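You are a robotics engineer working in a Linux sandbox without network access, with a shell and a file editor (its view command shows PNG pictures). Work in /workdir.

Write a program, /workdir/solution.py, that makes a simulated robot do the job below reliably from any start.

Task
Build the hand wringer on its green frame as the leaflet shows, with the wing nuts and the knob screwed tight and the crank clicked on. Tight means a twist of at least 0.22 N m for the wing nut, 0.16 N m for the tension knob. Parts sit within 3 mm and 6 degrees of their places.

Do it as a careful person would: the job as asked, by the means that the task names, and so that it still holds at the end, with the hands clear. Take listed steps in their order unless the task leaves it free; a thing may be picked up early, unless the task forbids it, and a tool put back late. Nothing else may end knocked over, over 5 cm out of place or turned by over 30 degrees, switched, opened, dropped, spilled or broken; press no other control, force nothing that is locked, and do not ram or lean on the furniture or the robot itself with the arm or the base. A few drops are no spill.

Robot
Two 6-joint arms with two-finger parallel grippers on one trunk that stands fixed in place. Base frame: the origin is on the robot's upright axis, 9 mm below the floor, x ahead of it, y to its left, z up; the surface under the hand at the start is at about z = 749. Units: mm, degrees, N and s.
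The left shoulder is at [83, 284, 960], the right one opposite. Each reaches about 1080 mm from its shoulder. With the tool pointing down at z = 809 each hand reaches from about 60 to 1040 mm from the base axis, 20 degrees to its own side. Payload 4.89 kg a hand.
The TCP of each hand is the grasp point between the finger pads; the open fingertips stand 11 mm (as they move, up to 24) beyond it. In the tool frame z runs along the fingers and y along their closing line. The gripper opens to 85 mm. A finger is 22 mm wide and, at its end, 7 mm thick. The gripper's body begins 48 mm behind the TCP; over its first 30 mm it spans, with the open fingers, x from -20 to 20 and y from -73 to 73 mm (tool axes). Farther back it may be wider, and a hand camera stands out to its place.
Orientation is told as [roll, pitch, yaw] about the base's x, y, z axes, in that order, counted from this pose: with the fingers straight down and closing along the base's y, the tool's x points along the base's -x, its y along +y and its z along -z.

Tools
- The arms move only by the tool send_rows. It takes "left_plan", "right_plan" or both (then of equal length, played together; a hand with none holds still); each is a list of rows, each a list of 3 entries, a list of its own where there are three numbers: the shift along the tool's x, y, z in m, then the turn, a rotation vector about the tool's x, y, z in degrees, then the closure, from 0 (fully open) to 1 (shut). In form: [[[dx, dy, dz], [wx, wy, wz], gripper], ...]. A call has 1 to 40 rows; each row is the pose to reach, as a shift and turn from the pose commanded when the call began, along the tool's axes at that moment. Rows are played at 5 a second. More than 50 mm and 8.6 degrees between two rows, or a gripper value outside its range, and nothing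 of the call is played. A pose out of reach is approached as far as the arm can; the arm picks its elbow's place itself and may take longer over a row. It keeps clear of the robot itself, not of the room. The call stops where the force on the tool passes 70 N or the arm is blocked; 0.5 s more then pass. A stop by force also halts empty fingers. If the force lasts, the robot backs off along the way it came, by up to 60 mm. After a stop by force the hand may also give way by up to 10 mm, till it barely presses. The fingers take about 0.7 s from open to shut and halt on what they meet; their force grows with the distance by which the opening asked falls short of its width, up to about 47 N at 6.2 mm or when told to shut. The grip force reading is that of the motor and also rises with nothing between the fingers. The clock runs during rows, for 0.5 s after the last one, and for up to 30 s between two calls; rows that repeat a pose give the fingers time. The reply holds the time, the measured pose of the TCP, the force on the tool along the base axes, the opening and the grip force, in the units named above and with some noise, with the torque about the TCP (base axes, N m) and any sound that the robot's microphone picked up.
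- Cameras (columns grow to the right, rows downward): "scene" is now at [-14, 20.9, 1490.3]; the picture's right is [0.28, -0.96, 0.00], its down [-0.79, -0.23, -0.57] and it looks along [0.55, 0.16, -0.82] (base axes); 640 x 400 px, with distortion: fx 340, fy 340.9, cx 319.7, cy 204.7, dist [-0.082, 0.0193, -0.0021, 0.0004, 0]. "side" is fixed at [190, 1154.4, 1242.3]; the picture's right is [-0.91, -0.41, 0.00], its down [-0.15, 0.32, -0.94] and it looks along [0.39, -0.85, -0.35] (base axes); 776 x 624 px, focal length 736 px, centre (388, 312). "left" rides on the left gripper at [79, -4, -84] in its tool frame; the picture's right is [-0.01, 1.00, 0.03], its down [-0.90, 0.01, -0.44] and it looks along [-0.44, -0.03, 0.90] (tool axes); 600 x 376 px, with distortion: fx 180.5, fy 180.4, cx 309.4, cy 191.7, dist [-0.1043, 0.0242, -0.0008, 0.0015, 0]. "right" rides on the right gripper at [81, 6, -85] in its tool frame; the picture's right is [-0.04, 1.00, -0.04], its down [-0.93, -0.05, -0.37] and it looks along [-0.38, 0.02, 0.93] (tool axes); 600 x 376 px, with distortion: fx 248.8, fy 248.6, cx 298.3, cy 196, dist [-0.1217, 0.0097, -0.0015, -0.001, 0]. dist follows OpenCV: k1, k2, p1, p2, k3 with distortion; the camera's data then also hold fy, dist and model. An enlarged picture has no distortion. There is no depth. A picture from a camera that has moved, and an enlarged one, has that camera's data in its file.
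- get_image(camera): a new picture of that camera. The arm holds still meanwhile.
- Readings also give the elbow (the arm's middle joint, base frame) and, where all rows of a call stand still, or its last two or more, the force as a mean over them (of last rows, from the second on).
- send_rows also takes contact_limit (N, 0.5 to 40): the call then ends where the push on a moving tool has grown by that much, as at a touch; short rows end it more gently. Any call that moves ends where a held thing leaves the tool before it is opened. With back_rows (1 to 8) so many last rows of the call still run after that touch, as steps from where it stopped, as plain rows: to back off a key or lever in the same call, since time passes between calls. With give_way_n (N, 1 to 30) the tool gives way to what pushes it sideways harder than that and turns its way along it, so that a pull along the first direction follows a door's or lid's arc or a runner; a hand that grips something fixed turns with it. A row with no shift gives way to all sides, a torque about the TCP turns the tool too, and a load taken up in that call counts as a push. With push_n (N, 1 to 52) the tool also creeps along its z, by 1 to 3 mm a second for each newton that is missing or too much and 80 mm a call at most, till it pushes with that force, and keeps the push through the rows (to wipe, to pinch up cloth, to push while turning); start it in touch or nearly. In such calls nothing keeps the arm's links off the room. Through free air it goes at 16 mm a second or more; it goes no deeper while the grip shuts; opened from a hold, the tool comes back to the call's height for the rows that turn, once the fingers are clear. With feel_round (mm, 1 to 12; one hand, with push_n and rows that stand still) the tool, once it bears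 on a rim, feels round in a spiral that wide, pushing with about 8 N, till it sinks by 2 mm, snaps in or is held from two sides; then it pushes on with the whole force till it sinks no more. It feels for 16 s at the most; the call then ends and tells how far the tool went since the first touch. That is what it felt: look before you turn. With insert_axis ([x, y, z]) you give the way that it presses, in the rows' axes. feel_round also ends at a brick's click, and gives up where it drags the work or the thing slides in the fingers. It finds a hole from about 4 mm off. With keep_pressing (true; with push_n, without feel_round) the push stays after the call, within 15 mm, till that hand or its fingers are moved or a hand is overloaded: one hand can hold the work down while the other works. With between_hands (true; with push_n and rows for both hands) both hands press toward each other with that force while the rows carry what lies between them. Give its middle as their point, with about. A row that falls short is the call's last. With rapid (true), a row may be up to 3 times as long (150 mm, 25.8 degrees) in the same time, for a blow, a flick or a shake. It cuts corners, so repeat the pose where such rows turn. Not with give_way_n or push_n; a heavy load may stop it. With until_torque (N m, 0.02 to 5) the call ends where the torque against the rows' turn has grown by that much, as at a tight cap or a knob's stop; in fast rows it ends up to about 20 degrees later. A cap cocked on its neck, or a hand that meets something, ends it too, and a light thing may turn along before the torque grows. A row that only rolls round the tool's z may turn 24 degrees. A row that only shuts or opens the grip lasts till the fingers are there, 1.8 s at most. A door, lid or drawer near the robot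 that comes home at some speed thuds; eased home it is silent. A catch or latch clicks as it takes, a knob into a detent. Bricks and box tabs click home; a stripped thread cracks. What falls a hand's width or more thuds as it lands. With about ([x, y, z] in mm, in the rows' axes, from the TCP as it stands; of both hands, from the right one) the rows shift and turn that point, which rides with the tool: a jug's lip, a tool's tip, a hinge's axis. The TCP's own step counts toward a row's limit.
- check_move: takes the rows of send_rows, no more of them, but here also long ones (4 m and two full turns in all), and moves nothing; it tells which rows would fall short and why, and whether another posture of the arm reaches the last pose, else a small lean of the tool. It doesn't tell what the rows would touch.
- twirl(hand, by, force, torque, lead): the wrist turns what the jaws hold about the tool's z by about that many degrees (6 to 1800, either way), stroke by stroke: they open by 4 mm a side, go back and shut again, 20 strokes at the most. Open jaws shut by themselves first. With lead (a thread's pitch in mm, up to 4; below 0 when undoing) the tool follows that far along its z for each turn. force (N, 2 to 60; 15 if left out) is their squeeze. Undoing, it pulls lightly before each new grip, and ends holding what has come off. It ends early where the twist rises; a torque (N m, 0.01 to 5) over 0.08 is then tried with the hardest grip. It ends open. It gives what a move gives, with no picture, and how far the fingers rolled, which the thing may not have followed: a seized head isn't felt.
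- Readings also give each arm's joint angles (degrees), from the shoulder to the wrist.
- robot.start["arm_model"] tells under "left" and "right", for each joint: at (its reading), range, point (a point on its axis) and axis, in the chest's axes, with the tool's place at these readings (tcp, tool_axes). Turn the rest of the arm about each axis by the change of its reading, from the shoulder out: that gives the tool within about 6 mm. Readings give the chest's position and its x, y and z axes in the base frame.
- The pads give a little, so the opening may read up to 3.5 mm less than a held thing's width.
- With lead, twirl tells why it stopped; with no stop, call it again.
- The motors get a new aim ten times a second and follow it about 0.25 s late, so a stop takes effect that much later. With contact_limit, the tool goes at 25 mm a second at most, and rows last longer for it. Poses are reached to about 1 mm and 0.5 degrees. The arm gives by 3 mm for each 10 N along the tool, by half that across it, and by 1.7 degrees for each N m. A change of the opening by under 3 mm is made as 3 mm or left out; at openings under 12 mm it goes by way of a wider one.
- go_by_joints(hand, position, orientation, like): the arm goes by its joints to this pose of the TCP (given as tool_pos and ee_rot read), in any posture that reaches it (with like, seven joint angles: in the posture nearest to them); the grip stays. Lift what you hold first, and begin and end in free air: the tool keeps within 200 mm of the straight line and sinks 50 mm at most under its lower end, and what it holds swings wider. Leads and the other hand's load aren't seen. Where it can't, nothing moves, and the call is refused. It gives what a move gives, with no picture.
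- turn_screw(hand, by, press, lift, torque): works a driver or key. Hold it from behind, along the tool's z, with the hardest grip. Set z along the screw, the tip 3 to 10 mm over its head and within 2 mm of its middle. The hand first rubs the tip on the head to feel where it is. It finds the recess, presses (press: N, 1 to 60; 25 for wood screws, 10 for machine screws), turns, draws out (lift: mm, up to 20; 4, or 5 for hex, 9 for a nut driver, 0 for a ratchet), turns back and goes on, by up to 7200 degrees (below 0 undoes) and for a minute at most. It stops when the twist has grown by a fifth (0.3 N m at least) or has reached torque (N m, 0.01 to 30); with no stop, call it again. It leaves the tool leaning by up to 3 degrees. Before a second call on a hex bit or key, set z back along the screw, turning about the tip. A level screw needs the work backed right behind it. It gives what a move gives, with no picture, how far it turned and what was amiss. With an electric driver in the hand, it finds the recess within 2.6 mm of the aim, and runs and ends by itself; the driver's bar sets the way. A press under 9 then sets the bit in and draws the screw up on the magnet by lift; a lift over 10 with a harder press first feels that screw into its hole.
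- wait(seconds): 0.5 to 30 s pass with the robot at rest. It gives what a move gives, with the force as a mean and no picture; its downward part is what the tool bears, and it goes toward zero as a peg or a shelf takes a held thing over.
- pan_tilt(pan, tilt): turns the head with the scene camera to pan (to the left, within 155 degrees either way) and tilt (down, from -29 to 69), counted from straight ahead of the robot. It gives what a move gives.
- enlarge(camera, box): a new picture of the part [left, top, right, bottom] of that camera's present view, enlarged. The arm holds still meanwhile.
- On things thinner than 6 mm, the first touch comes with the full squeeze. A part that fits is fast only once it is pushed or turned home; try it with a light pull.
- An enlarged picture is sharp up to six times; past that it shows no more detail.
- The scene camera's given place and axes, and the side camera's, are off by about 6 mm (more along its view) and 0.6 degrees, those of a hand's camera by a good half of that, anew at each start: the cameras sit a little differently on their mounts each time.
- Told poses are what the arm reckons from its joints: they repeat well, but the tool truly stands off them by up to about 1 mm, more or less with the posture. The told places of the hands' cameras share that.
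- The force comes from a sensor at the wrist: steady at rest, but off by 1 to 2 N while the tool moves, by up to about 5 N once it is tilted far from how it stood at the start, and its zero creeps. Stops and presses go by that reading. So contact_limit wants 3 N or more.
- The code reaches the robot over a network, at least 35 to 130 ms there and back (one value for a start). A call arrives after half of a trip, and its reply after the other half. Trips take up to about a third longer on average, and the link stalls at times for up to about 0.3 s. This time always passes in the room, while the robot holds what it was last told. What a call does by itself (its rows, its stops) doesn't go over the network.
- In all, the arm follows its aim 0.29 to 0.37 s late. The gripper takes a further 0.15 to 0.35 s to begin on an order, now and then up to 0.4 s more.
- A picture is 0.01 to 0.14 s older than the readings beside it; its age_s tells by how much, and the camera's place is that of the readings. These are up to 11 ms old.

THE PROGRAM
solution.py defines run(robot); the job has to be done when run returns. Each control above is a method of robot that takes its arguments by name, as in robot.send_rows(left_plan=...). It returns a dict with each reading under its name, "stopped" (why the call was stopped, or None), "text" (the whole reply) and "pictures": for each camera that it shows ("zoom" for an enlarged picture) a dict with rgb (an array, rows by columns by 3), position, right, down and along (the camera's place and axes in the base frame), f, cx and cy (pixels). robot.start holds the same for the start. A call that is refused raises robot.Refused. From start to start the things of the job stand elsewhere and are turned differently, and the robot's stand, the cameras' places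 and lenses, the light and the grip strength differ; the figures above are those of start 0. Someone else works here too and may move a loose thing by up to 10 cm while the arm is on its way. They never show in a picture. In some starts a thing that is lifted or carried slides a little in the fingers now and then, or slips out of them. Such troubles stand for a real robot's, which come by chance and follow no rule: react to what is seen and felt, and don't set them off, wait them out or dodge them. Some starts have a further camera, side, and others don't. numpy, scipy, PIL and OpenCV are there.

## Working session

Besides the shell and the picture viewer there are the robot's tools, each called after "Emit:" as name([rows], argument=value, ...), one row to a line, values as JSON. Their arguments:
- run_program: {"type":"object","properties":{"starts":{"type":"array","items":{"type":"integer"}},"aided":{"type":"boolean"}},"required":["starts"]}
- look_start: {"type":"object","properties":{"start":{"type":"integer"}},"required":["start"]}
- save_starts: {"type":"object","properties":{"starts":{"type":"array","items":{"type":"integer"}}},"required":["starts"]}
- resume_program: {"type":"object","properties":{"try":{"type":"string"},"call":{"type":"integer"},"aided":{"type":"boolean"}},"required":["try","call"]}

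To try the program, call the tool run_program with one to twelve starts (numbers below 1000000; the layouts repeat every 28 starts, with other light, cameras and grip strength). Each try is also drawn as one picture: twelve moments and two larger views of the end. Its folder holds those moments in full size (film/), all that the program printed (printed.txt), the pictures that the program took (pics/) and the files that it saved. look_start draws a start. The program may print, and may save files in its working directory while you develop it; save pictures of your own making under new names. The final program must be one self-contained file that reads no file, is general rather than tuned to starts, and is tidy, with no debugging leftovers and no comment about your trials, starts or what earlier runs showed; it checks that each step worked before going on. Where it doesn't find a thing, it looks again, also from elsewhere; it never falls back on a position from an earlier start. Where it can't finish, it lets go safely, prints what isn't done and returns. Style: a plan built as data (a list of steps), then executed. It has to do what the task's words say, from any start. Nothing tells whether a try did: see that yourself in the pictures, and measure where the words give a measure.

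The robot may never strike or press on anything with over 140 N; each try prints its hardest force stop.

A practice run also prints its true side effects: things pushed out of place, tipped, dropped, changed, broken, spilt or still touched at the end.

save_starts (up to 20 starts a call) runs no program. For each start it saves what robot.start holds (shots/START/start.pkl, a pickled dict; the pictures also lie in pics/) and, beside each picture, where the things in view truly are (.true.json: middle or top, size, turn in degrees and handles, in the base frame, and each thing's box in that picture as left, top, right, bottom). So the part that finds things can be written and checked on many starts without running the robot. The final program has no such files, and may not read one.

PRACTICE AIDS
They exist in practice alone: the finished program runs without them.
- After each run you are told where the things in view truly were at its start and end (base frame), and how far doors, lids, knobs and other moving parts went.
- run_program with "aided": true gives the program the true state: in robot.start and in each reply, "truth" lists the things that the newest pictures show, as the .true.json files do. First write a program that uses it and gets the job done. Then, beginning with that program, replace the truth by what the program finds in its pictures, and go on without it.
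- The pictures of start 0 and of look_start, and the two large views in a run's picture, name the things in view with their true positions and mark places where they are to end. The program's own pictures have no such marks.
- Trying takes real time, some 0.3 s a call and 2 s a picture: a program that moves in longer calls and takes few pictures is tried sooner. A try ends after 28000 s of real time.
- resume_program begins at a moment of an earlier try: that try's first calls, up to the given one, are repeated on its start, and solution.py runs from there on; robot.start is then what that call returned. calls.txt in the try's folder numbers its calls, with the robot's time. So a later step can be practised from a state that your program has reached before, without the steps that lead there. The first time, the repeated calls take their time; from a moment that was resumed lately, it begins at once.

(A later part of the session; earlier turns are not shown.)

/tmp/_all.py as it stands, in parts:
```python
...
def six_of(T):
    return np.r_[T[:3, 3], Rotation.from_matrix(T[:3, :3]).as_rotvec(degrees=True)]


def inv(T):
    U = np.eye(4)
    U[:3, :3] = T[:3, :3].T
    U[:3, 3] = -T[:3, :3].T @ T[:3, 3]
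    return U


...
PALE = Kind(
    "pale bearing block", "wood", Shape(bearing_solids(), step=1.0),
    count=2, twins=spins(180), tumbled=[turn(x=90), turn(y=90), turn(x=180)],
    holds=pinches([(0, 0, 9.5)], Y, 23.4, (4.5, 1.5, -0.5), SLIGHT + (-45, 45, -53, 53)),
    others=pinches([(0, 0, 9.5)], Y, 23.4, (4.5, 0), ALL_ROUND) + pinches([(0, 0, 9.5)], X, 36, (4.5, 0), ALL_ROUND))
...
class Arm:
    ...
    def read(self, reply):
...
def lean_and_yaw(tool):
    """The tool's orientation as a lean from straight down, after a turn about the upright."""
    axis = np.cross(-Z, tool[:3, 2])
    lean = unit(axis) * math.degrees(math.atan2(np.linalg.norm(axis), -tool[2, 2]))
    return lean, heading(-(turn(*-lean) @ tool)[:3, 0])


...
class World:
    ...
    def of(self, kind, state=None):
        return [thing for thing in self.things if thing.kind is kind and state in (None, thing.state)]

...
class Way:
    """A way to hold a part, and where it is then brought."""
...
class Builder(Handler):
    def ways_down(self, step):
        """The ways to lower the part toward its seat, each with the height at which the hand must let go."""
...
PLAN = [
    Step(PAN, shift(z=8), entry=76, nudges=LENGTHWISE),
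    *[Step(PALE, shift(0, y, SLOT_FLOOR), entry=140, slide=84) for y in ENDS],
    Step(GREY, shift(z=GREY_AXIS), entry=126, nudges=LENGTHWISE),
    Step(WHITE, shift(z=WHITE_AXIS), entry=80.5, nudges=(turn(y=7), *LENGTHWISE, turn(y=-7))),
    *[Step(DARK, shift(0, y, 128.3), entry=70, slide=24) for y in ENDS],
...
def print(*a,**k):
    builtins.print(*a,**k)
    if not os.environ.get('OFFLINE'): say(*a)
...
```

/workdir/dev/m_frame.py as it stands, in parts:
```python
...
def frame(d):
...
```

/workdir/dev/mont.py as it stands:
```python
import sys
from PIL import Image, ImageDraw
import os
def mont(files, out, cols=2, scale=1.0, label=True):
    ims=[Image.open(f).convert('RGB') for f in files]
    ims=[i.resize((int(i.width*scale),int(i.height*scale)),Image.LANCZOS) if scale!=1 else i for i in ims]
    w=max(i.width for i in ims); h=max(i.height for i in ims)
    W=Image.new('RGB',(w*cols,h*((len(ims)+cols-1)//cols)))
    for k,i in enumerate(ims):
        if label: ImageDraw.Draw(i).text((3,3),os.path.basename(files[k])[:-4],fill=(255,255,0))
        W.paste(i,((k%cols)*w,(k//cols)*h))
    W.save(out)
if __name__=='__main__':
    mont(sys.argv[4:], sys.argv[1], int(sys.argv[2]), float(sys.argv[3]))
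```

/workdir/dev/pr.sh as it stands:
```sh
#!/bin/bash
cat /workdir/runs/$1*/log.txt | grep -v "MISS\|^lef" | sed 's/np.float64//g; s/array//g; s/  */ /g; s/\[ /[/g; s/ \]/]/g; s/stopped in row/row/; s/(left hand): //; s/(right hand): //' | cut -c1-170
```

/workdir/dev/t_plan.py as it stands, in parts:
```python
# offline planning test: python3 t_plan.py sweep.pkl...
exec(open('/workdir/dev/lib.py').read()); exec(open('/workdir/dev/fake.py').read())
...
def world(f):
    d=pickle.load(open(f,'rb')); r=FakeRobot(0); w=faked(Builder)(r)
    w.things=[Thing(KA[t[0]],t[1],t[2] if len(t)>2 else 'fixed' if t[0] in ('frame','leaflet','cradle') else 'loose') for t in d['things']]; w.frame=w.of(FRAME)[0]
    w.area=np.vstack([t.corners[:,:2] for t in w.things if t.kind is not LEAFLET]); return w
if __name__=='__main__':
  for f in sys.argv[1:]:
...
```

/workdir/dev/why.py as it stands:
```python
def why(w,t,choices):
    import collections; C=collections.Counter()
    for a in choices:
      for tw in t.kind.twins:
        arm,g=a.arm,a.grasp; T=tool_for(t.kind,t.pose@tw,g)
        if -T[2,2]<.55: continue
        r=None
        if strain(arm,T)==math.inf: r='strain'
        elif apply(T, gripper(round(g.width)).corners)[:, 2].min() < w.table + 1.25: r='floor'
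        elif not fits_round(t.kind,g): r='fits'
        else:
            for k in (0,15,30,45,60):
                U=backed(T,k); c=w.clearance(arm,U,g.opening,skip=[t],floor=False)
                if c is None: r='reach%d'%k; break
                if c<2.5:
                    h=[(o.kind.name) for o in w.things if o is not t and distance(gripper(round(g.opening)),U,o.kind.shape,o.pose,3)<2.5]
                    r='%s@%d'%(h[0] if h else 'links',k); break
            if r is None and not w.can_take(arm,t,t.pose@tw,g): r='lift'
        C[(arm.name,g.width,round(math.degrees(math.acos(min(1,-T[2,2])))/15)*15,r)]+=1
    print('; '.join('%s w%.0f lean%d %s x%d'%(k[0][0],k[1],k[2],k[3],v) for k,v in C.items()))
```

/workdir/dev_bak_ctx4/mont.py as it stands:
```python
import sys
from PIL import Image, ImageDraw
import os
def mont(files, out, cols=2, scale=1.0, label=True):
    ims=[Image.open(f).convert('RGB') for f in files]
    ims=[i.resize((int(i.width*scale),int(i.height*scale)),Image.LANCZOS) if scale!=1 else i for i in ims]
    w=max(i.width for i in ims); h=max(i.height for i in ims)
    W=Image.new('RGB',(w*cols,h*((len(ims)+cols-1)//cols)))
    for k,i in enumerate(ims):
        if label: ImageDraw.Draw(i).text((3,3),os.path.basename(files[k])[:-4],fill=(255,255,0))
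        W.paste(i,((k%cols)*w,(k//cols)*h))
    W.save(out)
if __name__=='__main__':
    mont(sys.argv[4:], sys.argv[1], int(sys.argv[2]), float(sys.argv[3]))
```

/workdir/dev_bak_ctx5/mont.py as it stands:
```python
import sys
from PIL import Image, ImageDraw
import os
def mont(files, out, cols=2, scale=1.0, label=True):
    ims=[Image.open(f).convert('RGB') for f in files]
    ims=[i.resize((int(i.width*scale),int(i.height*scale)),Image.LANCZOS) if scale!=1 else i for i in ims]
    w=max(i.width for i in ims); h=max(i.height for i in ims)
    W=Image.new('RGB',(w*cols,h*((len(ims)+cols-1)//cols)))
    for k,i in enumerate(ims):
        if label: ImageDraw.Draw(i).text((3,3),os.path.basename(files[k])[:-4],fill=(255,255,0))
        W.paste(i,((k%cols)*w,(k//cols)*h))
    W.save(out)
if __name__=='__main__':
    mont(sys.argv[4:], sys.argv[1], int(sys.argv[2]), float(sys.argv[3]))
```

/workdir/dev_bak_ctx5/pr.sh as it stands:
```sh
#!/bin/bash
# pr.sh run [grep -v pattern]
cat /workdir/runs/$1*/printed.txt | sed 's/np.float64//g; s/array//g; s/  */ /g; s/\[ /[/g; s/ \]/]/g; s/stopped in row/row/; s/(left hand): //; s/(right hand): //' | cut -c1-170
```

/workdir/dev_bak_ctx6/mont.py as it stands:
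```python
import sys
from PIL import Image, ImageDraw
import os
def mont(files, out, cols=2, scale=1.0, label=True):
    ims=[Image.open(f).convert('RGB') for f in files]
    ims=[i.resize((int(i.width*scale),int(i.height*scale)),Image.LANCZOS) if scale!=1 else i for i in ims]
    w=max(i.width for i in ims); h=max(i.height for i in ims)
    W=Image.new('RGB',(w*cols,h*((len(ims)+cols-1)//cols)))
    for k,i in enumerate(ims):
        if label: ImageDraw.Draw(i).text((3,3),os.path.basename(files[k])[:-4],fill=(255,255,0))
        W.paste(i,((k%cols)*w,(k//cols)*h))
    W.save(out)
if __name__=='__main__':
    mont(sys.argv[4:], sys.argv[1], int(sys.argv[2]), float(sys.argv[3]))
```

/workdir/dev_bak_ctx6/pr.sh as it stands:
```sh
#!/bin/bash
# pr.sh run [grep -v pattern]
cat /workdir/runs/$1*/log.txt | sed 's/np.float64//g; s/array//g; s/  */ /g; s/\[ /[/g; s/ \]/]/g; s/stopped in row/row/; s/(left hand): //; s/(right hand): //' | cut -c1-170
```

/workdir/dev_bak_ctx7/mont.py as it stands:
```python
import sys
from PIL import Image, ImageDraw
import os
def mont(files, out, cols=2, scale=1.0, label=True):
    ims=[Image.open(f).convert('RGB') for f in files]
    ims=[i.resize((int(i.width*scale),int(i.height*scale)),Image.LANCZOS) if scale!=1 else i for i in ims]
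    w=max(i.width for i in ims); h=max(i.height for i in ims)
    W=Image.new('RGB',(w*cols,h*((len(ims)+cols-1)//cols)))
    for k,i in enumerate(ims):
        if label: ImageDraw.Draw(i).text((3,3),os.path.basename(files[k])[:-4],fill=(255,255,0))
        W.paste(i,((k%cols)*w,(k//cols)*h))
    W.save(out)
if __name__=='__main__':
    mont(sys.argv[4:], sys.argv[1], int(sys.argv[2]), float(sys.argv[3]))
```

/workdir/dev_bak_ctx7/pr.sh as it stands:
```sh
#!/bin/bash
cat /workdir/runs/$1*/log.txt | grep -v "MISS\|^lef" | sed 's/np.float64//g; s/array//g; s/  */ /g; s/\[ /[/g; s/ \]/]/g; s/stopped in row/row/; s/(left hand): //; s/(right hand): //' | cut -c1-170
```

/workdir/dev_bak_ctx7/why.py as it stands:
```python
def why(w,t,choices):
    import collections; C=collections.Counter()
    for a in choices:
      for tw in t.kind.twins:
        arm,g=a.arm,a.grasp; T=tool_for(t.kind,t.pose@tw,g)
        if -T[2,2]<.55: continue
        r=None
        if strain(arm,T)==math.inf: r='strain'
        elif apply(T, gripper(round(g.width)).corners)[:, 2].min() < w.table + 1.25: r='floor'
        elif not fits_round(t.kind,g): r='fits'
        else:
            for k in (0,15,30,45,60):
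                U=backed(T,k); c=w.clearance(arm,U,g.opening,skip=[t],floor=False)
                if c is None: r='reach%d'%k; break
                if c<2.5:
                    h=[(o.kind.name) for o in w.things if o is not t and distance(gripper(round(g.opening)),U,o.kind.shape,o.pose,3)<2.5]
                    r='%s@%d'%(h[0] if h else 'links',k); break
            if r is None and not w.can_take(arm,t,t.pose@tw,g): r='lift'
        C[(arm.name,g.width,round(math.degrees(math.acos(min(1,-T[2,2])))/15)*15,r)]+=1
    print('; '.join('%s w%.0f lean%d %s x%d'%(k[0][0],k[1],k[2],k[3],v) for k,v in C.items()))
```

Emit:
run_program(starts=[209,210,211,212,213,214,215,216], aided=true)

```text
start 209: the program ran to its end; ended at 2739 s after 1437 calls; force stops 0; side effects: none; picture: runs/034_start209/film.png
truly, at the start (base frame, mm): drip pan middle [428.0, 300.0, 745.0], turned -81.0 degrees; pale bearing block middle [612.0, 77.0, 745.0], turned 177.0 degrees; dark bearing block middle [274.0, 592.0, 751.0], turned 155.0 degrees; coil spring middle [343.0, 13.0, 748.0], turned -123.0 degrees; feed board middle [565.0, -16.0, 740.0], turned -3.0 degrees; pale bearing block middle [415.0, 141.0, 745.0], turned -18.0 degrees; dark bearing block middle [349.0, 614.0, 751.0], turned -2.0 degrees; coil spring middle [299.0, 144.0, 748.0], turned 83.0 degrees; feed board middle [562.0, -99.0, 740.0], turned 6.0 degrees; grey roller middle [528.0, 669.0, 765.0], turned 96.0 degrees; white roller middle [507.0, 748.0, 765.0], turned 95.0 degrees; pressure bar middle [527.0, 596.0, 740.0], turned 0.0 degrees; top bridge middle [316.0, 330.0, 744.0], turned -90.0 degrees; gear guard middle [585.0, 494.0, 788.0], turned 169.0 degrees; wing nut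 middle [479.0, -203.0, 743.0], turned 79.0 degrees; wing nut middle [630.0, 148.0, 743.0], turned 65.0 degrees
truly, at the end (base frame, mm): drip pan middle [532.0, 328.0, 753.0], turned 96.0 degrees; pale bearing block middle [519.0, 433.0, 803.0], turned -84.0 degrees; dark bearing block middle [543.0, 224.0, 897.0], turned 96.0 degrees; coil spring middle [343.0, 13.0, 748.0], turned -123.0 degrees; feed board middle [471.0, 321.0, 820.0], turned 96.0 degrees; pale bearing block middle [542.0, 224.0, 803.0], turned 96.0 degrees; dark bearing block middle [520.0, 432.0, 896.0], turned -84.0 degrees; coil spring middle [302.0, 133.0, 748.0], turned 93.0 degrees; feed board middle [591.0, 335.0, 820.0], turned 96.0 degrees; grey roller middle [531.0, 326.0, 816.0], turned 6.0 degrees; white roller middle [532.0, 328.0, 861.0], turned 6.0 degrees; pressure bar middle [531.0, 327.0, 920.0], turned -84.0 degrees; top bridge middle [532.0, 328.0, 942.0], turned -84.0 degrees; gear guard middle [517.0, 460.0, 838.0], turned -84.0 degrees; wing nut middle [494.0, 430.0, 955.0], turned -178.0 degrees; wing nut middle [568.0, 226.0, 955.0], turned 94.0 degrees
Fitting the drip pan: the drip pan slipped from the fingers.
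Fitting the grey roller: the grey roller slipped from the fingers.
Fitting the dark bearing block: the dark bearing block does not show in its place.
The dark bearing block went onto the frame, but no picture bears out that it sits right.
Fitting the dark bearing block: the dark bearing block does not show in its place.
The dark bearing block went onto the frame, but no picture bears out that it sits right.
Fitting the coil spring: the coil spring slipped from the fingers.
Fitting the coil spring: the coil spring does not go in as it is held.
Fitting the coil spring: the coil spring does not go in as it is held.
Fitting the coil spring: the coil spring does not go in as it is held.
Fitting the coil spring: the coil spring does not go in as it is held.
SKIPPED coil spring
Fitting the coil spring: the coil spring does not go in as it is held.
Fitting the coil spring: the coil spring does not go in as it is held.
Fitting the coil spring: the coil spring does not go in as it is held.
Fitting the coil spring: the coil spring does not go in as it is held.
SKIPPED coil spring
Fitting the feed board: the feed board slipped from the fingers.
The wringer is built.

start 210: the program ran to its end; ended at 4775 s after 1749 calls; force stops 0; side effects: none; picture: runs/034_start210/film.png
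truly, at the start (base frame, mm): drip pan middle [690.0, 285.0, 752.0], turned -98.0 degrees; pale bearing block middle [661.0, 49.0, 753.0], turned 32.0 degrees; dark bearing block middle [580.0, -16.0, 758.0], turned 12.0 degrees; coil spring middle [658.0, -31.0, 755.0], turned 147.0 degrees; feed board middle [802.0, -60.0, 747.0], turned -22.0 degrees; pale bearing block middle [726.0, 409.0, 753.0], turned -35.0 degrees; dark bearing block middle [665.0, 119.0, 758.0], turned 148.0 degrees; coil spring middle [590.0, 57.0, 755.0], turned -122.0 degrees; feed board middle [787.0, -146.0, 747.0], turned -9.0 degrees; grey roller middle [711.0, 613.0, 772.0], turned 83.0 degrees; white roller middle [711.0, 693.0, 772.0], turned 83.0 degrees; pressure bar middle [843.0, 465.0, 747.0], turned -2.0 degrees; top bridge middle [556.0, 276.0, 751.0], turned -96.0 degrees; gear guard middle [600.0, 446.0, 795.0], turned -3.0 degrees; wing nut middle [650.0, 489.0, 750.0], turned 17.0 degrees; wing nut middle [571.0, -207.0, 750.0], turned 77.0 degrees
truly, at the end (base frame, mm): drip pan middle [782.0, 267.0, 760.0], turned -94.0 degrees; pale bearing block middle [789.0, 373.0, 811.0], turned 86.0 degrees; dark bearing block middle [774.0, 163.0, 872.0], turned 86.0 degrees; coil spring middle [773.0, 161.0, 892.0], turned 165.0 degrees; feed board middle [721.0, 273.0, 827.0], turned 86.0 degrees; pale bearing block middle [726.0, 409.0, 753.0], turned -35.0 degrees; dark bearing block middle [789.0, 372.0, 886.0], turned 86.0 degrees; coil spring middle [789.0, 371.0, 906.0], turned -113.0 degrees; feed board middle [841.0, 264.0, 827.0], turned 86.0 degrees; grey roller middle [781.0, 264.0, 816.0], turned -4.0 degrees; white roller middle [782.0, 274.0, 862.0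], turned -4.0 degrees; pressure bar middle [782.0, 268.0, 919.0], turned -94.0 degrees; top bridge middle [781.0, 268.0, 949.0], turned -95.0 degrees; gear guard middle [791.0, 401.0, 845.0], turned -94.0 degrees; wing nut middle [628.0, 492.0, 752.0], turned 1.0 degrees; wing nut middle [541.0, -198.0, 749.0], turned -2.0 degrees
Fitting the pale bearing block: there is no room to take the pale bearing block.
Fitting the pale bearing block: there is no room to take the pale bearing block.
Fitting the pale bearing block: there is no room to take the pale bearing block.
Fitting the pale bearing block: there is no room to take the pale bearing block.
SKIPPED pale bearing block
Fitting the dark bearing block: the dark bearing block does not show in its place.
The dark bearing block went onto the frame, but no picture bears out that it sits right.
Fitting the coil spring: the coil spring does not show in its place.
Fitting the wing nut: the fingers did not close on the wing nut.
Fitting the wing nut: the fingers did not close on the wing nut.
Fitting the wing nut: no wing nut is in sight.
Fitting the wing nut: no wing nut is in sight.
Fitting the wing nut: no wing nut is in sight.
Fitting the wing nut: no wing nut is in sight.
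SKIPPED wing nut
Fitting the wing nut: no wing nut is in sight.
Fitting the wing nut: no wing nut is in sight.
Fitting the wing nut: no wing nut is in sight.
Fitting the wing nut: no wing nut is in sight.
SKIPPED wing nut
Fitting the crank: the roller's square does not show.
Fitting the crank: the roller's square does not show.
Fitting the crank: the roller's square does not show.
Fitting the crank: the roller's square does not show.
SKIPPED crank
The wringer is built.

start 211: the program ran to its end; ended at 1297 s after 605 calls; force stops 0; side effects: none; picture: runs/034_start211/film.png
truly, at the start (base frame, mm): drip pan middle [525.0, 44.0, 751.0], turned -85.0 degrees; pale bearing block middle [493.0, 224.0, 751.0], turned -43.0 degrees; dark bearing block middle [415.0, -29.0, 757.0], turned 135.0 degrees; coil spring middle [552.0, 173.0, 754.0], turned 3.0 degrees; feed board middle [692.0, -105.0, 746.0], turned -91.0 degrees; pale bearing block middle [475.0, -192.0, 751.0], turned -52.0 degrees; dark bearing block middle [523.0, -272.0, 757.0], turned -23.0 degrees; coil spring middle [465.0, -346.0, 754.0], turned -3.0 degrees; feed board middle [750.0, 344.0, 746.0], turned 175.0 degrees; grey roller middle [604.0, 513.0, 771.0], turned 62.0 degrees; white roller middle [633.0, 588.0, 771.0], turned 62.0 degrees; pressure bar middle [605.0, -369.0, 746.0], turned -163.0 degrees; top bridge middle [410.0, 138.0, 750.0], turned -89.0 degrees; gear guard middle [468.0, 308.0, 794.0], turned -139.0 degrees; wing nut middle [424.0, -131.0, 749.0], turned -2.0 degrees; wing nut middle [554.0, 277.0, 749.0], turned -106.0 degrees
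truly, at the end (base frame, mm): drip pan middle [645.0, 123.0, 759.0], turned -95.0 degrees; pale bearing block middle [654.0, 229.0, 809.0], turned 85.0 degrees; dark bearing block middle [655.0, 229.0, 885.0], turned 85.0 degrees; coil spring middle [653.0, 229.0, 905.0], turned -31.0 degrees; feed board middle [705.0, 119.0, 826.0], turned -95.0 degrees; pale bearing block middle [635.0, 20.0, 809.0], turned -95.0 degrees; dark bearing block middle [635.0, 20.0, 885.0], turned -95.0 degrees; coil spring middle [634.0, 20.0, 905.0], turned -7.0 degrees; feed board middle [585.0, 129.0, 826.0], turned 85.0 degrees; grey roller middle [645.0, 122.0, 822.0], turned -5.0 degrees; white roller middle [646.0, 132.0, 867.0], turned -5.0 degrees; pressure bar middle [645.0, 125.0, 925.0], turned -95.0 degrees; top bridge middle [645.0, 124.0, 948.0], turned -95.0 degrees; gear guard middle [657.0, 256.0, 844.0], turned -95.0 degrees; wing nut middle [661.0, 17.0, 961.0], turned 141.0 degrees; wing nut middle [628.0, 231.0, 961.0], turned -68.0 degrees
Fitting the crank: the crank does not go in as it is held.
The wringer is built.

start 212: the program ran to its end; ended at 1817 s after 885 calls; force stops 0; side effects: none; picture: runs/034_start212/film.png
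truly, at the start (base frame, mm): drip pan middle [378.0, 194.0, 744.0], turned -85.0 degrees; pale bearing block middle [419.0, 35.0, 745.0], turned 5.0 degrees; dark bearing block middle [227.0, 467.0, 750.0], turned 92.0 degrees; coil spring middle [276.0, -124.0, 747.0], turned -35.0 degrees; feed board middle [531.0, -154.0, 739.0], turned 17.0 degrees; pale bearing block middle [399.0, -19.0, 745.0], turned -170.0 degrees; dark bearing block middle [469.0, 362.0, 750.0], turned 13.0 degrees; coil spring middle [299.0, -76.0, 747.0], turned -68.0 degrees; feed board middle [499.0, -271.0, 739.0], turned 4.0 degrees; grey roller middle [521.0, 466.0, 764.0], turned 103.0 degrees; white roller middle [493.0, 542.0, 764.0], turned 103.0 degrees; pressure bar middle [312.0, 700.0, 739.0], turned 179.0 degrees; top bridge middle [292.0, 107.0, 743.0], turned -90.0 degrees; gear guard middle [251.0, 336.0, 787.0], turned -31.0 degrees; wing nut middle [576.0, 32.0, 742.0], turned 90.0 degrees; wing nut middle [461.0, -341.0, 742.0], turned 118.0 degrees
truly, at the end (base frame, mm): 
Fitting the pale bearing block: the fingers did not close on the pale bearing block.
Fitting the grey roller: the grey roller does not go in as it is held.
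Fitting the grey roller: the grey roller does not go in as it is held.
Fitting the wing nut: the fingers did not close on the wing nut.
Fitting the feed board: the feed board slipped from the fingers.
The wringer is built.

start 213: the program ran to its end; ended at 3972 s after 1784 calls; force stops 1, the hardest at 91 N; side effects: wj wr spring1 on the floor; picture: runs/034_start213/film.png
truly, at the start (base frame, mm): drip pan middle [462.0, 112.0, 747.0], turned -92.0 degrees; pale bearing block middle [522.0, 159.0, 747.0], turned -61.0 degrees; dark bearing block middle [609.0, -74.0, 753.0], turned -107.0 degrees; coil spring middle [533.0, 111.0, 750.0], turned -159.0 degrees; feed board middle [584.0, -284.0, 742.0], turned -14.0 degrees; pale bearing block middle [363.0, -369.0, 747.0], turned -61.0 degrees; dark bearing block middle [448.0, -120.0, 753.0], turned -106.0 degrees; coil spring middle [323.0, -170.0, 750.0], turned -35.0 degrees; feed board middle [623.0, 365.0, 742.0], turned -175.0 degrees; grey roller middle [489.0, 475.0, 767.0], turned 97.0 degrees; white roller middle [469.0, 554.0, 767.0], turned 97.0 degrees; pressure bar middle [556.0, -359.0, 742.0], turned 172.0 degrees; top bridge middle [380.0, 162.0, 746.0], turned -91.0 degrees; gear guard middle [500.0, 276.0, 790.0], turned 159.0 degrees; wing nut middle [668.0, 166.0, 745.0], turned 146.0 degrees; wing nut middle [676.0, 5.0, 745.0], turned -10.0 degrees
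truly, at the end (base frame, mm): drip pan middle [590.0, 120.0, 755.0], turned 86.0 degrees; pale bearing block middle [583.0, 15.0, 805.0], turned -94.0 degrees; dark bearing block middle [595.0, 225.0, 881.0], turned -93.0 degrees; coil spring middle [525.0, 71.0, 745.0], turned -151.0 degrees; feed board middle [650.0, 116.0, 822.0], turned 87.0 degrees; pale bearing block middle [595.0, 225.0, 805.0], turned -93.0 degrees; dark bearing block middle [583.0, 15.0, 881.0], turned -93.0 degrees; coil spring middle [360.0, -335.0, 5.0], turned 88.0 degrees; feed board middle [528.0, 123.0, 822.0], turned 87.0 degrees; grey roller middle [589.0, 118.0, 817.0], turned -3.0 degrees; white roller middle [590.0, 127.0, 863.0], turned -3.0 degrees; pressure bar middle [588.0, 119.0, 904.0], turned -93.0 degrees; top bridge middle [589.0, 119.0, 944.0], turned 87.0 degrees; gear guard middle [416.0, 131.0, 790.0], turned -88.0 degrees; wing nut middle [609.0, 13.0, 957.0], turned -73.0 degrees; wing nut middle [569.0, 226.0, 957.0], turned -128.0 degrees
Fitting the coil spring: the coil spring slipped from the fingers.
Fitting the coil spring: the coil spring does not go in as it is held.
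Fitting the coil spring: the coil spring slipped from the fingers.
Fitting the coil spring: no coil spring is in sight.
Fitting the coil spring: no coil spring is in sight.
Fitting the coil spring: no coil spring is in sight.
Fitting the coil spring: no coil spring is in sight.
SKIPPED coil spring
Fitting the coil spring: no coil spring is in sight.
Fitting the coil spring: no coil spring is in sight.
Fitting the coil spring: no coil spring is in sight.
Fitting the coil spring: no coil spring is in sight.
SKIPPED coil spring
Fitting the pressure bar: the pressure bar does not show in its place.
The pressure bar went onto the frame, but no picture bears out that it sits right.
Fitting the gear guard: the gear guard slipped from the fingers.
Fitting the gear guard: there is no room to take the gear guard.
Fitting the gear guard: the gear guard does not go in as it is held.
Fitting the gear guard: the gear guard does not go in as it is held.
Fitting the gear guard: the gear guard does not go in as it is held.
Fitting the gear guard: the gear guard does not go in as it is held.
SKIPPED gear guard
Fitting the wing nut: the wing nut slipped from the fingers.
Fitting the wing nut: stopped in row 1 (left hand): the force on the tool passed its limit at 91 N (the readings are from after the stop); the commanded pose is now the measured one.
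Fitting the wing nut: the wing nut is not where it was.
Fitting the wing nut: the wing nut does not show in its place.
Fitting the wing nut: the wing nut does not show in its place.
Fitting the wing nut: the wing nut does not show in its place.
Fitting the wing nut: the wing nut does not show in its place.
SKIPPED wing nut
The wringer is built.

start 214: the program ran to its end; ended at 1263 s after 557 calls; force stops 0; side effects: none; picture: runs/034_start214/film.png
truly, at the start (base frame, mm): drip pan middle [435.0, 230.0, 749.0], turned -84.0 degrees; pale bearing block middle [457.0, -78.0, 749.0], turned -62.0 degrees; dark bearing block middle [340.0, 44.0, 755.0], turned 95.0 degrees; coil spring middle [351.0, 444.0, 752.0], turned -160.0 degrees; feed board middle [609.0, -119.0, 744.0], turned -3.0 degrees; pale bearing block middle [364.0, -45.0, 749.0], turned 21.0 degrees; dark bearing block middle [707.0, 6.0, 755.0], turned -138.0 degrees; coil spring middle [490.0, 92.0, 752.0], turned 122.0 degrees; feed board middle [617.0, -244.0, 744.0], turned 170.0 degrees; grey roller middle [643.0, 623.0, 768.0], turned 111.0 degrees; white roller middle [605.0, 694.0, 768.0], turned 111.0 degrees; pressure bar middle [732.0, 398.0, 744.0], turned 12.0 degrees; top bridge middle [344.0, 229.0, 748.0], turned -87.0 degrees; gear guard middle [474.0, 457.0, 792.0], turned 152.0 degrees; wing nut middle [445.0, -249.0, 747.0], turned -152.0 degrees; wing nut middle [417.0, 564.0, 747.0], turned 49.0 degrees
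truly, at the end (base frame, mm): drip pan middle [564.0, 265.0, 757.0], turned -89.0 degrees; pale bearing block middle [564.0, 161.0, 807.0], turned -89.0 degrees; dark bearing block middle [565.0, 161.0, 883.0], turned 91.0 degrees; coil spring middle [564.0, 161.0, 903.0], turned 170.0 degrees; feed board middle [624.0, 266.0, 824.0], turned -89.0 degrees; pale bearing block middle [561.0, 371.0, 807.0], turned 91.0 degrees; dark bearing block middle [562.0, 371.0, 883.0], turned -89.0 degrees; coil spring middle [562.0, 371.0, 903.0], turned 139.0 degrees; feed board middle [503.0, 265.0, 824.0], turned -89.0 degrees; grey roller middle [564.0, 264.0, 819.0], turned 1.0 degrees; white roller middle [564.0, 274.0, 865.0], turned 1.0 degrees; pressure bar middle [563.0, 266.0, 923.0], turned -89.0 degrees; top bridge middle [563.0, 266.0, 946.0], turned -89.0 degrees; gear guard middle [562.0, 398.0, 842.0], turned -89.0 degrees; wing nut middle [591.0, 161.0, 959.0], turned 146.0 degrees; wing nut middle [536.0, 370.0, 959.0], turned -62.0 degrees
The wringer is built.

start 215: the program ran to its end; ended at 1585 s after 817 calls; force stops 0; side effects: none; picture: runs/034_start215/film.png
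truly, at the start (base frame, mm): drip pan middle [495.0, 187.0, 757.0], turned -104.0 degrees; pale bearing block middle [542.0, 420.0, 758.0], turned -153.0 degrees; dark bearing block middle [465.0, -196.0, 763.0], turned -71.0 degrees; coil spring middle [727.0, 78.0, 760.0], turned 123.0 degrees; feed board middle [577.0, -88.0, 752.0], turned -13.0 degrees; pale bearing block middle [766.0, 376.0, 758.0], turned -94.0 degrees; dark bearing block middle [550.0, -146.0, 763.0], turned 84.0 degrees; coil spring middle [391.0, 2.0, 760.0], turned -150.0 degrees; feed board middle [595.0, -255.0, 752.0], turned -153.0 degrees; grey roller middle [685.0, 615.0, 777.0], turned 66.0 degrees; white roller middle [708.0, 693.0, 777.0], turned 66.0 degrees; pressure bar middle [590.0, 479.0, 752.0], turned -21.0 degrees; top bridge middle [413.0, 266.0, 756.0], turned -104.0 degrees; gear guard middle [429.0, 631.0, 800.0], turned -7.0 degrees; wing nut middle [430.0, 65.0, 755.0], turned -95.0 degrees; wing nut middle [713.0, 0.0, 755.0], turned -26.0 degrees
truly, at the end (base frame, mm): drip pan middle [615.0, 249.0, 765.0], turned -94.0 degrees; pale bearing block middle [623.0, 354.0, 816.0], turned 86.0 degrees; dark bearing block middle [607.0, 144.0, 891.0], turned -95.0 degrees; coil spring middle [606.0, 145.0, 911.0], turned 88.0 degrees; feed board middle [555.0, 254.0, 832.0], turned 86.0 degrees; pale bearing block middle [606.0, 145.0, 816.0], turned -95.0 degrees; dark bearing block middle [623.0, 354.0, 891.0], turned 85.0 degrees; coil spring middle [623.0, 354.0, 911.0], turned -122.0 degrees; feed board middle [676.0, 244.0, 832.0], turned -95.0 degrees; grey roller middle [614.0, 247.0, 828.0], turned -4.0 degrees; white roller middle [616.0, 257.0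, 873.0], turned -5.0 degrees; pressure bar middle [615.0, 249.0, 931.0], turned 85.0 degrees; top bridge middle [615.0, 249.0, 954.0], turned -94.0 degrees; gear guard middle [625.0, 382.0, 850.0], turned -94.0 degrees; wing nut middle [597.0, 355.0, 967.0], turned -71.0 degrees; wing nut middle [633.0, 142.0, 967.0], turned 84.0 degrees
Fitting the dark bearing block: the fingers did not close on the dark bearing block.
Fitting the gear guard: the gear guard does not go in as it is held.
Fitting the gear guard: the gear guard does not go in as it is held.
Fitting the gear guard: the gear guard does not go in as it is held.
Fitting the gear guard: the fingers did not close on the gear guard.
The wringer is built.

start 216: the program ran to its end; ended at 1959 s after 1017 calls; force stops 0; side effects: none; picture: runs/034_start216/film.png
truly, at the start (base frame, mm): drip pan middle [561.0, 247.0, 754.0], turned -84.0 degrees; pale bearing block middle [555.0, 560.0, 755.0], turned 143.0 degrees; dark bearing block middle [559.0, 54.0, 760.0], turned -2.0 degrees; coil spring middle [617.0, 92.0, 757.0], turned 22.0 degrees; feed board middle [791.0, -83.0, 749.0], turned 11.0 degrees; pale bearing block middle [804.0, 432.0, 755.0], turned 94.0 degrees; dark bearing block middle [683.0, 412.0, 760.0], turned 121.0 degrees; coil spring middle [807.0, 123.0, 757.0], turned -69.0 degrees; feed board middle [862.0, -215.0, 749.0], turned -86.0 degrees; grey roller middle [779.0, 614.0, 774.0], turned 103.0 degrees; white roller middle [751.0, 690.0, 774.0], turned 103.0 degrees; pressure bar middle [747.0, 534.0, 749.0], turned 2.0 degrees; top bridge middle [646.0, 235.0, 753.0], turned -82.0 degrees; gear guard middle [542.0, 432.0, 797.0], turned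 29.0 degrees; wing nut middle [662.0, -9.0, 752.0], turned 52.0 degrees; wing nut middle [761.0, -176.0, 752.0], turned -78.0 degrees
truly, at the end (base frame, mm): drip pan middle [783.0, 264.0, 762.0], turned 95.0 degrees; pale bearing block middle [774.0, 370.0, 813.0], turned 95.0 degrees; dark bearing block middle [774.0, 370.0, 888.0], turned 95.0 degrees; coil spring middle [774.0, 370.0, 908.0], turned 87.0 degrees; feed board middle [723.0, 260.0, 829.0], turned 95.0 degrees; pale bearing block middle [792.0, 161.0, 813.0], turned 95.0 degrees; dark bearing block middle [793.0, 161.0, 888.0], turned 95.0 degrees; coil spring middle [791.0, 160.0, 908.0], turned -174.0 degrees; feed board middle [842.0, 270.0, 829.0], turned -85.0 degrees; grey roller middle [784.0, 263.0, 825.0], turned 5.0 degrees; white roller middle [783.0, 273.0, 870.0], turned 5.0 degrees; pressure bar middle [783.0, 265.0, 928.0], turned -85.0 degrees; top bridge middle [784.0, 265.0, 951.0], turned -85.0 degrees; gear guard middle [771.0, 398.0, 847.0], turned -85.0 degrees; wing nut middle [748.0, 367.0, 964.0], turned 162.0 degrees; wing nut middle [818.0, 162.0, 964.0], turned 80.0 degrees
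Fitting the drip pan: the fingers did not close on the drip pan.
Fitting the pale bearing block: the pale bearing block does not go in as it is held.
Fitting the pale bearing block: the pale bearing block does not go in as it is held.
Fitting the pale bearing block: the pale bearing block does not go in as it is held.
Fitting the wing nut: the wing nut slipped from the fingers.
Fitting the wing nut: the wing nut slipped from the fingers.
Fitting the wing nut: the wing nut slipped from the fingers.
Fitting the feed board: the feed board slipped from the fingers.
Fitting the feed board: the feed board slipped from the fingers.
The wringer is built.
```

```bash
cd /workdir/dev; sort -n -k2 /tmp/mem.log | head -1; ./pr.sh 034_start209 | sed -n '/DONE grey/,/SKIPPED/p' | grep -v "best pose\|sightings" | head -62
```

```text
3134 849
DONE grey roller 183 488.0 539 107
 locate white roller left 0.58 [-2.11 -2.88 0.17 -0. -0.01 7.73]
 grip False 45.5 46 [0.23 -0.54 -0.06 0.2 -0.07 0.28] [0.2 -1.1 1.3]
 locate white roller left 0.82 [-0.5 -1.76 0.32 -0. 0. -0.12]
== white roller left 0.5 release at 0.0
 in hand [0.66, 0.4, 0.66, 0.66, 0.0, 0.66] 0.72 [-0.37 -0.08 1.08 -0.02 -0.68 0.21 0.27] TRUE[4.2 -9.7 1.2]
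 in hand [0.76, 0.76, 0.76, 0.76, 0.76, 0.77] 0.82 [-0.42 -0.04 0.06 -0.02 0.2 0.06 0.25] TRUE[3.8 -9. -1.]
 guide 0.92 [-0.13 0.14 -0.15 0. -0. 0.01]
 feed True [-0.18 0.31 0.78 0.08 0.07 -0.07] [-0.4 -0.3 -4.] [0. -0.07 0.] None
 let go 58.9 [-0.4 -0.4 1.] None
 seated 0.73 1.65 [0.82 -1.44 0.14 -0.04 0.03 -0.02] TRUE[4.4 -8.4 -0.1]
DONE white roller 199 520.6 573 108
 locate dark bearing block left 0.84 [-0.66 0.89 0.27 -0. 0.01 0.31]
 grip False 23.2 23.4 [-0.1 0.02 0.56 0.09 0.09 -0.12] [0.2 -1.2 1.2]
 locate dark bearing block left 0.78 [0.1 0.17 0.01 0. -0. -0.02]
== dark bearing block left 0.0 release at 14
 in hand [0.74, 0.74, 0.74, 0.74, 0.74, 0.74] 0.8 [-0.17 -0.02 -0.01 -0.11 0.05 0.03 0.1] TRUE[-0.1 -0.5 -0.1]
 guide 0.84 [-0.3 -0.14 -0.08 -0.02 0.01 -0.04]
 feed True [1.01 0.58 18.7 0.23 -0.25 0.01] [0.8 -0.5 0.5] [0.07 0.11 -0.01] None
 let go 36.1 [1. -0.7 0.3] None
 seated 0.44 2.04 [-1.62 1.15 -0.05 -0.2 -0.1 0.02] TRUE[-0.2 -1. 17.1]
Fitting the dark bearing block: the dark bearing block does not show in its place.
 seated 0.26 0.78 [-0.49 -0.31 -0. 0.47 -0.01 0.01] TRUE[-0.2 -1. 17.1]
 seated 0.25 1.13 [0.3 1.22 -0.1 0.04 -0.18 -0.51] TRUE[-0.2 -1. 17.1]
 inspect dark bearing block 0.52 0.15 [606.49 472. 732.44] [0.07 0.64 -0.77] TRUE[-90. -39.4 160.2]
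 inspect dark bearing block 0.16 0.29 [580.11 405.14 751.81] [-1. -0. -0.] TRUE[-60.9 27.4 144.2]
 inspect dark bearing block 0.15 0.06 [578.15 265.83 754.95] [0.34 0.94 0.08] TRUE[-58.2 166.8 141.5]
 inspect dark bearing block 0.23 0.1 [571.02 317.89 749.51] [-0.6 0. -0.8] TRUE[-51.3 117.4 142.1]
The dark bearing block went onto the frame, but no picture bears out that it sits right.
DONE dark bearing block 280 726.7 767 142
 locate dark bearing block left 0.99 [-0.86 -0.18 0.32 0. -0.01 -0.55]
 grip False 23.2 23.4 [-0.15 -0.06 -0.3 0.14 0.11 -0.15] [0. -0.4 0.7]
 locate dark bearing block left 0.7 [0.01 -0.13 0.17 0. 0. 0.08]
== dark bearing block left 1.0 release at 12
 in hand [0.76, 0.76, 0.73, 0.76, 0.76, 0.76] 0.78 [-0.42 0.17 -0.05 -0.04 -0.01 0.08 0.14] TRUE[-0.9 -0.2 -0.1]
 guide 0.84 [-0.06 -0.39 0.39 -0. 0.03 0.]
 feed True [0.82 0.13 18.23 0.22 -0.14 -0.07] [0.5 -2.4 1.3] [0.33 0.02 -0.08] None
 let go 36.1 [1. -1.9 1.] None
 seated 0.32 1.13 [0.71 0.86 -0.02 -0.01 -0.04 -0.08] TRUE[0.7 -0.2 18.1]
Fitting the dark bearing block: the dark bearing block does not show in its place.
 seated 0.31 0.8 [0.55 -0.15 0.06 0.56 0.15 -0.01] TRUE[0.7 -0.2 18.1]
 seated 0.07 2.18 [-0.6 2.38 0.37 -0.1 -0.06 0.51] TRUE[0.7 -0.2 18.1]
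 inspect dark bearing block 0.3 0.22 [551.95 229.04 740.1] [0.38 0.92 0.05] TRUE[-8.3 -4.7 157.2]
 inspect dark bearing block 0.16 0.13 [572.43 423.62 758.94] [-0.56 0.25 -0.79] TRUE[-53.6 11.5 132.7]
 inspect dark bearing block 0.18 0.09 [598.41 247.63 766.31] [-0.94 -0.05 -0.33] TRUE[-56.6 -20. 128.9]
 inspect dark bearing block 0.17 0.23 [597.64 723.9 750.19] [-0.6 0. -0.8] TRUE[-77. -295.1 141.4]
 inspect dark bearing block 0.14 0.13 [579.15 274.81 745.51] [-0. 1. 0.] TRUE[-33.8 -47.6 151.5]
 inspect dark bearing block 0.28 0.14 [575.68 274.41 749.77] [-0.6 -0. -0.8] TRUE[-33.1 -47.2 142.8]
The dark bearing block went onto the frame, but no picture bears out that it sits right.
DONE dark bearing block 376 995.6 1017 187
 locate coil spring left 0.75 [0.91 0.3 -0.28 -0.02 -0. 0.]
 grip False 18.4 18.4 [0.25 -0.21 -0.18 -0.01 -0. 0.] [0.6 -1.2 1.3]
 locate coil spring left 0.99 [-0.04 0.38 0.78 -0.01 -0. -0.]
 SLIP 384 row 3 the held thing left the tool; 0.0 18.4 [299.7 144.6 814.6] [-0.37 -0.2 67.23]
Fitting the coil spring: the coil spring slipped from the fingers.
 inspect coil spring 0.74 0.66 [298.98 128.37 746.5] [0. -0. 1.] TRUE[0. -0.4 1.5]
 locate coil spring left 0.59 [0.25 0.52 -0.19 -0.01 -0.01 0.]
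 grip False 19.1 18.4 [-0. -0.22 0.24 -0.01 0.01 0.] [-0.1 -0.6 0.5]
 locate coil spring left 0.9 [0.35 0.3 0.69 -0. 0.02 -0.]
== coil spring left 0.0 release at 0.0
 in hand [0.7, 0.51, 0.52, 0.5, 0.7, 0.7] 0.88 [-0.03 -0.16 -0.83 -0. 0. -0. 0.53] TRUE[-0.7 0. 0.4]
 guide 0.75 [0.11 -0.29 -0.14 -0.01 -0. -0.01]
```

```bash
cd /workdir; ls runs/034_start209/*white* | tr '\n' ' '; python3 dev/mont.py /tmp/a.jpg 3 0.9 runs/034_start209/*white*  runs/034_start209/d21*seated*
```

```text
runs/034_start209/d185_locate_white_roller.jpg runs/034_start209/d189_locate_white_roller.jpg runs/034_start209/d192_held_white_roller.jpg runs/034_start209/d194_held_white_roller.jpg runs/034_start209/d199_seated_white_roller.jpg 
```

View /tmp/a.jpg

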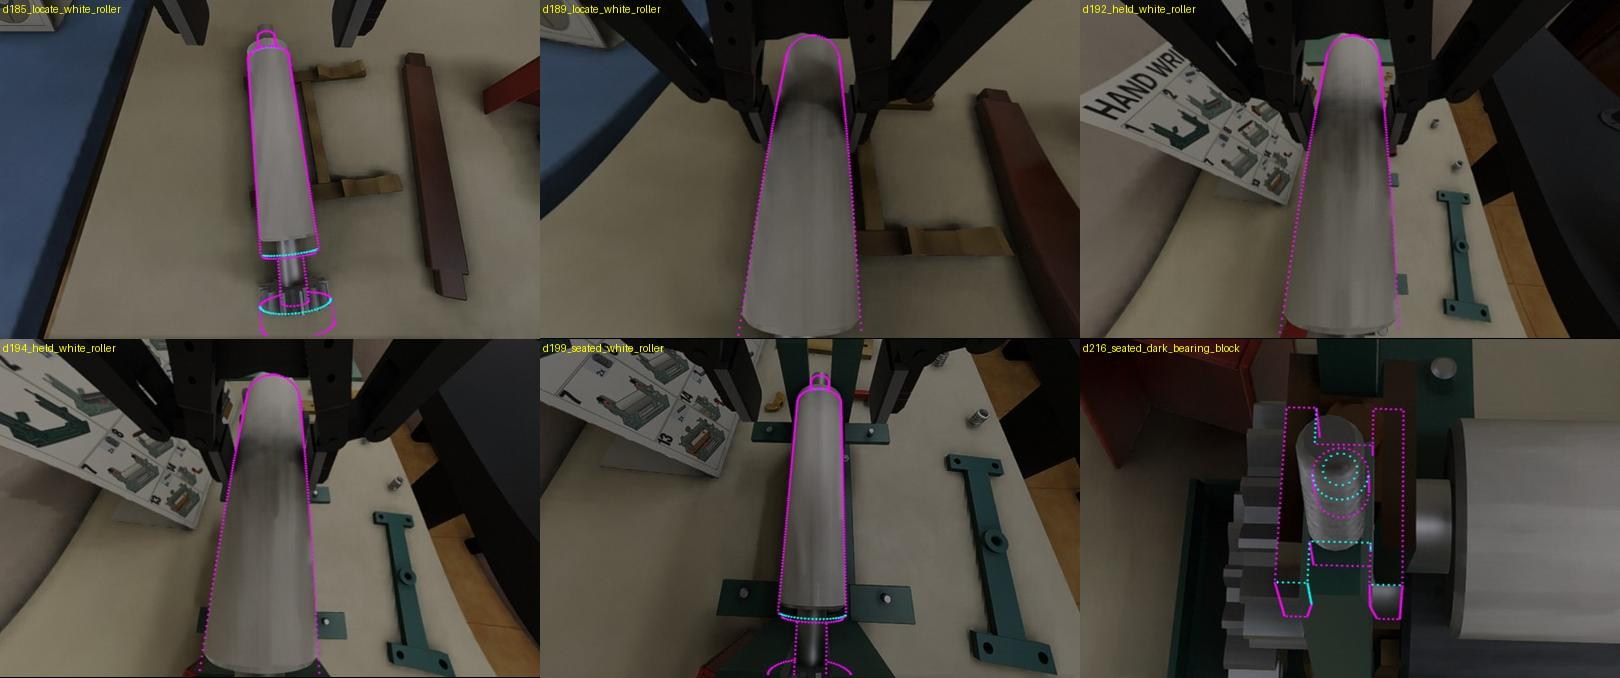

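```bash
cd /workdir/dev; ./pr.sh 034_start210 | sed -n '/DONE pale/,/SKIPPED/p' | grep -v "best pose\|sightings" | head -8; echo; ./pr.sh 034_start210 | sed -n '/DONE top/,/no wing/p' | grep -v "best pose" | head -32; cat > /tmp/d7.py <<'E'
import sys; sys.argv=['x']
exec(open('t_plan.py').read().replace("__name__=='__main__'","False")); exec(open('why.py').read())
w=world('../runs/034_start210/state_17.pkl'); print(six_of(w.frame.pose))
t=w.of(PALE,'loose')[0]; print(six_of(inv(w.frame.pose)@t.pose))
ways=w.ways_down(PLAN[2]); print([(x.arm.name,round(x.cost,1),x.release,np.round(lean_and_yaw(x.goal@x.grasp.pose)[0])) for x in ways])
why(w,t,[Way(0,w.arms[0],g) for g in PALE.holds+PALE.others])
E
python3 /tmp/d7.py | cut -c1-1200
```

```text
DONE pale bearing block 67 164.6 202 38
relay pressure bar left 30 13.0 0.0 [626.93 -159.67 741.95] [0. 0. 1.]
 locate pressure bar left 1.0 [-0.84 -2.43 -0.13 -0. -0. 0.01]
 grip False 30.0 30 [0.48 0.33 -0.01 -0. -0.2 0.06] [0.1 0. 0.1]
 locate pressure bar left 0.91 [-2.14 0.73 -0.26 -0.01 -0. -0.63]
 in hand [0.94, 0.94, 0.94, 0.94, 0.94, 0.94] 0.97 [-0.76 0.26 1.22 0.01 -2.99 0.26 0.5] TRUE[1.6 -1.6 1.4]
 in hand [0.91, 0.91, 0.91, 0.91, 0.83, 0.91] 0.97 [-0.43 0.01 0.29 0. 0.06 0.02 0.22] TRUE[1.2 -2.2 1.5]
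 set down [0.15 -0.01 -1.22 -0.17 -0.12 0.15] [-0.1 -0.3 -0.4]

DONE top bridge 366 839.4 893 140
relay wing nut right 39.8 13.0 5.0 [626.93 60.33 741.95] [0. 0. 1.]
 locate wing nut right 0.91 [-0.89 1.51 0.09 0.28 -1.98 2.42]
 grip False 0.0 39.8 [-0.83 0.63 0.08 0.17 0.04 -0.17] [-1.8 0.3 9.8]
Fitting the wing nut: the fingers did not close on the wing nut.
 sightings wing nut [((0.68), [556.0, -207.0]), ((0.22), [727.0, -333.0]), ((0.2), [700.0, -333.0])]
 inspect wing nut 0.6 0.72 [556.51 -205.81 751.08] [-0.33 0.94 -0.] TRUE[-4.6 1.4 -1.1]
 sightings wing nut [((0.68), [556.0, -207.0]), ((0.41), [838.0, 82.0]), ((0.36), [539.0, -140.0]), ((0.36), [539.0, -137.0]), ((0.35), [837.0, 80.0])]
 inspect wing nut 0.46 0.36 [825.66 73.85 757.81] [-0.17 0.99 -0.05] TRUE[-268.4 -283.4 -8.1]
 sightings wing nut [((0.72), [556.0, -206.0]), ((0.37), [781.0, 704.0]), ((0.34), [770.0, 601.0]), ((0.33), [776.0, 626.0]), ((0.17), [867.0, 225.0])]
 sightings wing nut [((0.72), [556.0, -206.0]), ((0.42), [781.0, 704.0]), ((0.41), [814.0, 44.0]), ((0.4), [724.0, 411.0]), ((0.39), [769.0, 592.0])]
 inspect wing nut 0.23 0.4 [782.07 707.47 754.35] [0.26 -0.2 0.95] TRUE[-132.7 -216.7 -5.6]
 inspect wing nut 0.36 0.34 [814.1 50.76 751.37] [-0.35 0.94 -0.] TRUE[-261.3 -255.2 -1.4]
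 inspect wing nut 0.34 0.29 [726.57 407.21 750.8] [-0.49 0.87 -0.01] TRUE[-75. 79.7 -0.7]
 inspect wing nut 0.25 0.37 [768.92 597.31 749.13] [0.58 0.81 0.01] TRUE[-118.5 -107.8 0.8]
 sightings wing nut [((0.68), [556.0, -206.0]), ((0.37), [781.0, 708.0]), ((0.35), [652.0, 654.0]), ((0.15), [852.0, 394.0]), ((0.13), [884.0, 332.0])]
 sightings wing nut [((0.68), [556.0, -206.0]), ((0.43), [780.0, 680.0]), ((0.41), [656.0, 720.0]), ((0.41), [774.0, 661.0]), ((0.4), [783.0, 709.0])]
 inspect wing nut 0.24 0.35 [657.86 710.34 750.96] [-0.1 -0.14 0.99] TRUE[-8.3 -221.6 -1.3]
 inspect wing nut 0.39 0.34 [770.71 642.46 742.64] [0.24 0.75 -0.62] TRUE[-117.9 -149.9 6.9]
relay wing nut left 39.8 13.0 6.0 [626.93 486.59 747.24] [0. 0.59 0.81]
 locate wing nut left 0.93 [0.4 0.44 -0.17 -0.65 -3.9 -9.54]
 grip False 40.2 39.8 [-0.29 -0.22 2.06 0.1 -0.3 -0.08] [-1.2 -1. 4.7]
 locate wing nut left 0.98 [-1.05 -0.35 -0.33 0.01 -2.39 1.67]
 in hand [0.81, 0.81, 0.81, 0.81, 0.81, 0.81] 0.96 [-0.41 -0.06 0.18 -0.14 -0.54 0.01 0.04] TRUE[1.9 -3.3 3.3]
 set down [0.16 -1.17 -1.36 -0.22 0.19 1.45] [-1. -2.5 -0.7]
 let go 53.0 [-1. -2.3 -1.8] None
 locate wing nut left 0.25 [1.84 8.71 -6.45 0. -11.37 -15.65]
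 sightings wing nut [((0.62), [628.0, 494.0]), ((0.62), [628.0, 494.0]), ((0.59), [545.0, -197.0]), ((0.59), [545.0, -197.0]), ((0.5), [545.0, -196.0])]
 inspect wing nut 0.46 0.7 [627.93 494.46 752.21] [0. 0. 1.] TRUE[0.1 -2.5 -0.2]
 inspect wing nut 0.58 0.71 [557.19 -207.6 750.27] [-0.33 0.95 -0.] TRUE[-5.2 3.2 -0.3]
 sightings wing nut [((0.57), [545.0, -198.0]), ((0.54), [542.0, -197.0]), ((0.52), [784.0, 703.0]), ((0.42), [723.0, 408.0]), ((0.41), [647.0, 605.0])]
 inspect wing nut 0.25 0.35 [781.64 703.74 752.89] [0. 0. 1.] TRUE[-153.6 -211.7 -0.9]
[781.6  269.   741.95   0.     0.    -4.87]
[-65.42 137.44  -0.11   0.01  -0.    59.78]
[('left', np.float64(10.6), np.int64(74), array([ 0., -0.,  0.])), ('left', np.float64(inf), np.int64(74), array([ 0., -0.,  0.])), ('left', np.float64(10.9), np.int64(68), array([ -1., -15.,   0.])), ('left', np.float64(inf), np.int64(68), array([ -1., -15.,   0.])), ('left', np.float64(12.2), np.int64(68), array([ -3., -30.,   0.])), ('left', np.float64(inf), np.int64(68), array([ -3., -30.,   0.])), ('left', np.float64(7.1), np.int64(22), array([ -4., -45.,   0.])), ('left', np.float64(inf), np.int64(24), array([ -4., -45.,   0.])), ('left', np.float64(6.2), np.int64(10), array([ -4., -53.,   0.])), ('left', np.float64(inf), np.int64(20), array([ -4., -53.,   0.])), ('left', np.float64(11.1), np.int64(70), array([ 0., -0.,  0.])), ('left', np.float64(inf), np.int64(70), array([ 0., -0.,  0.])), ('left', np.float64(11.6), np.int64(66), array([ -1., -15.,   0.])), ('left', np.float64(inf), np.int64(66), array([ -1., -15.,   0.])), ('left', np.float64(14.1), np.int64(84), array([ 1., 15., -0.])), ('left', np.float64(inf), np.int64(84), array([ 1., 15., -0.])), ('left', np.float64(12.6), np.int64(64), array([ -3., -30.,   0.])), ('left',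 np.float64(inf), np.int64(64), array([ -3., -
l w23 lean0 frame@0 x20; l w23 lean15 frame@0 x40; l w23 lean30 floor x16; l w23 lean45 floor x24; l w23 lean60 floor x24; l w23 lean30 frame@0 x24; l w23 lean45 frame@0 x16; l w36 lean45 floor x8; l w36 lean30 floor x8; l w36 lean15 frame@0 x14; l w36 lean0 frame@0 x8; l w36 lean45 gear guard@0 x4; l w36 lean45 frame@0 x4; l w36 lean30 gear guard@0 x2; l w36 lean30 frame@0 x6; l w36 lean15 gear guard@0 x2
```

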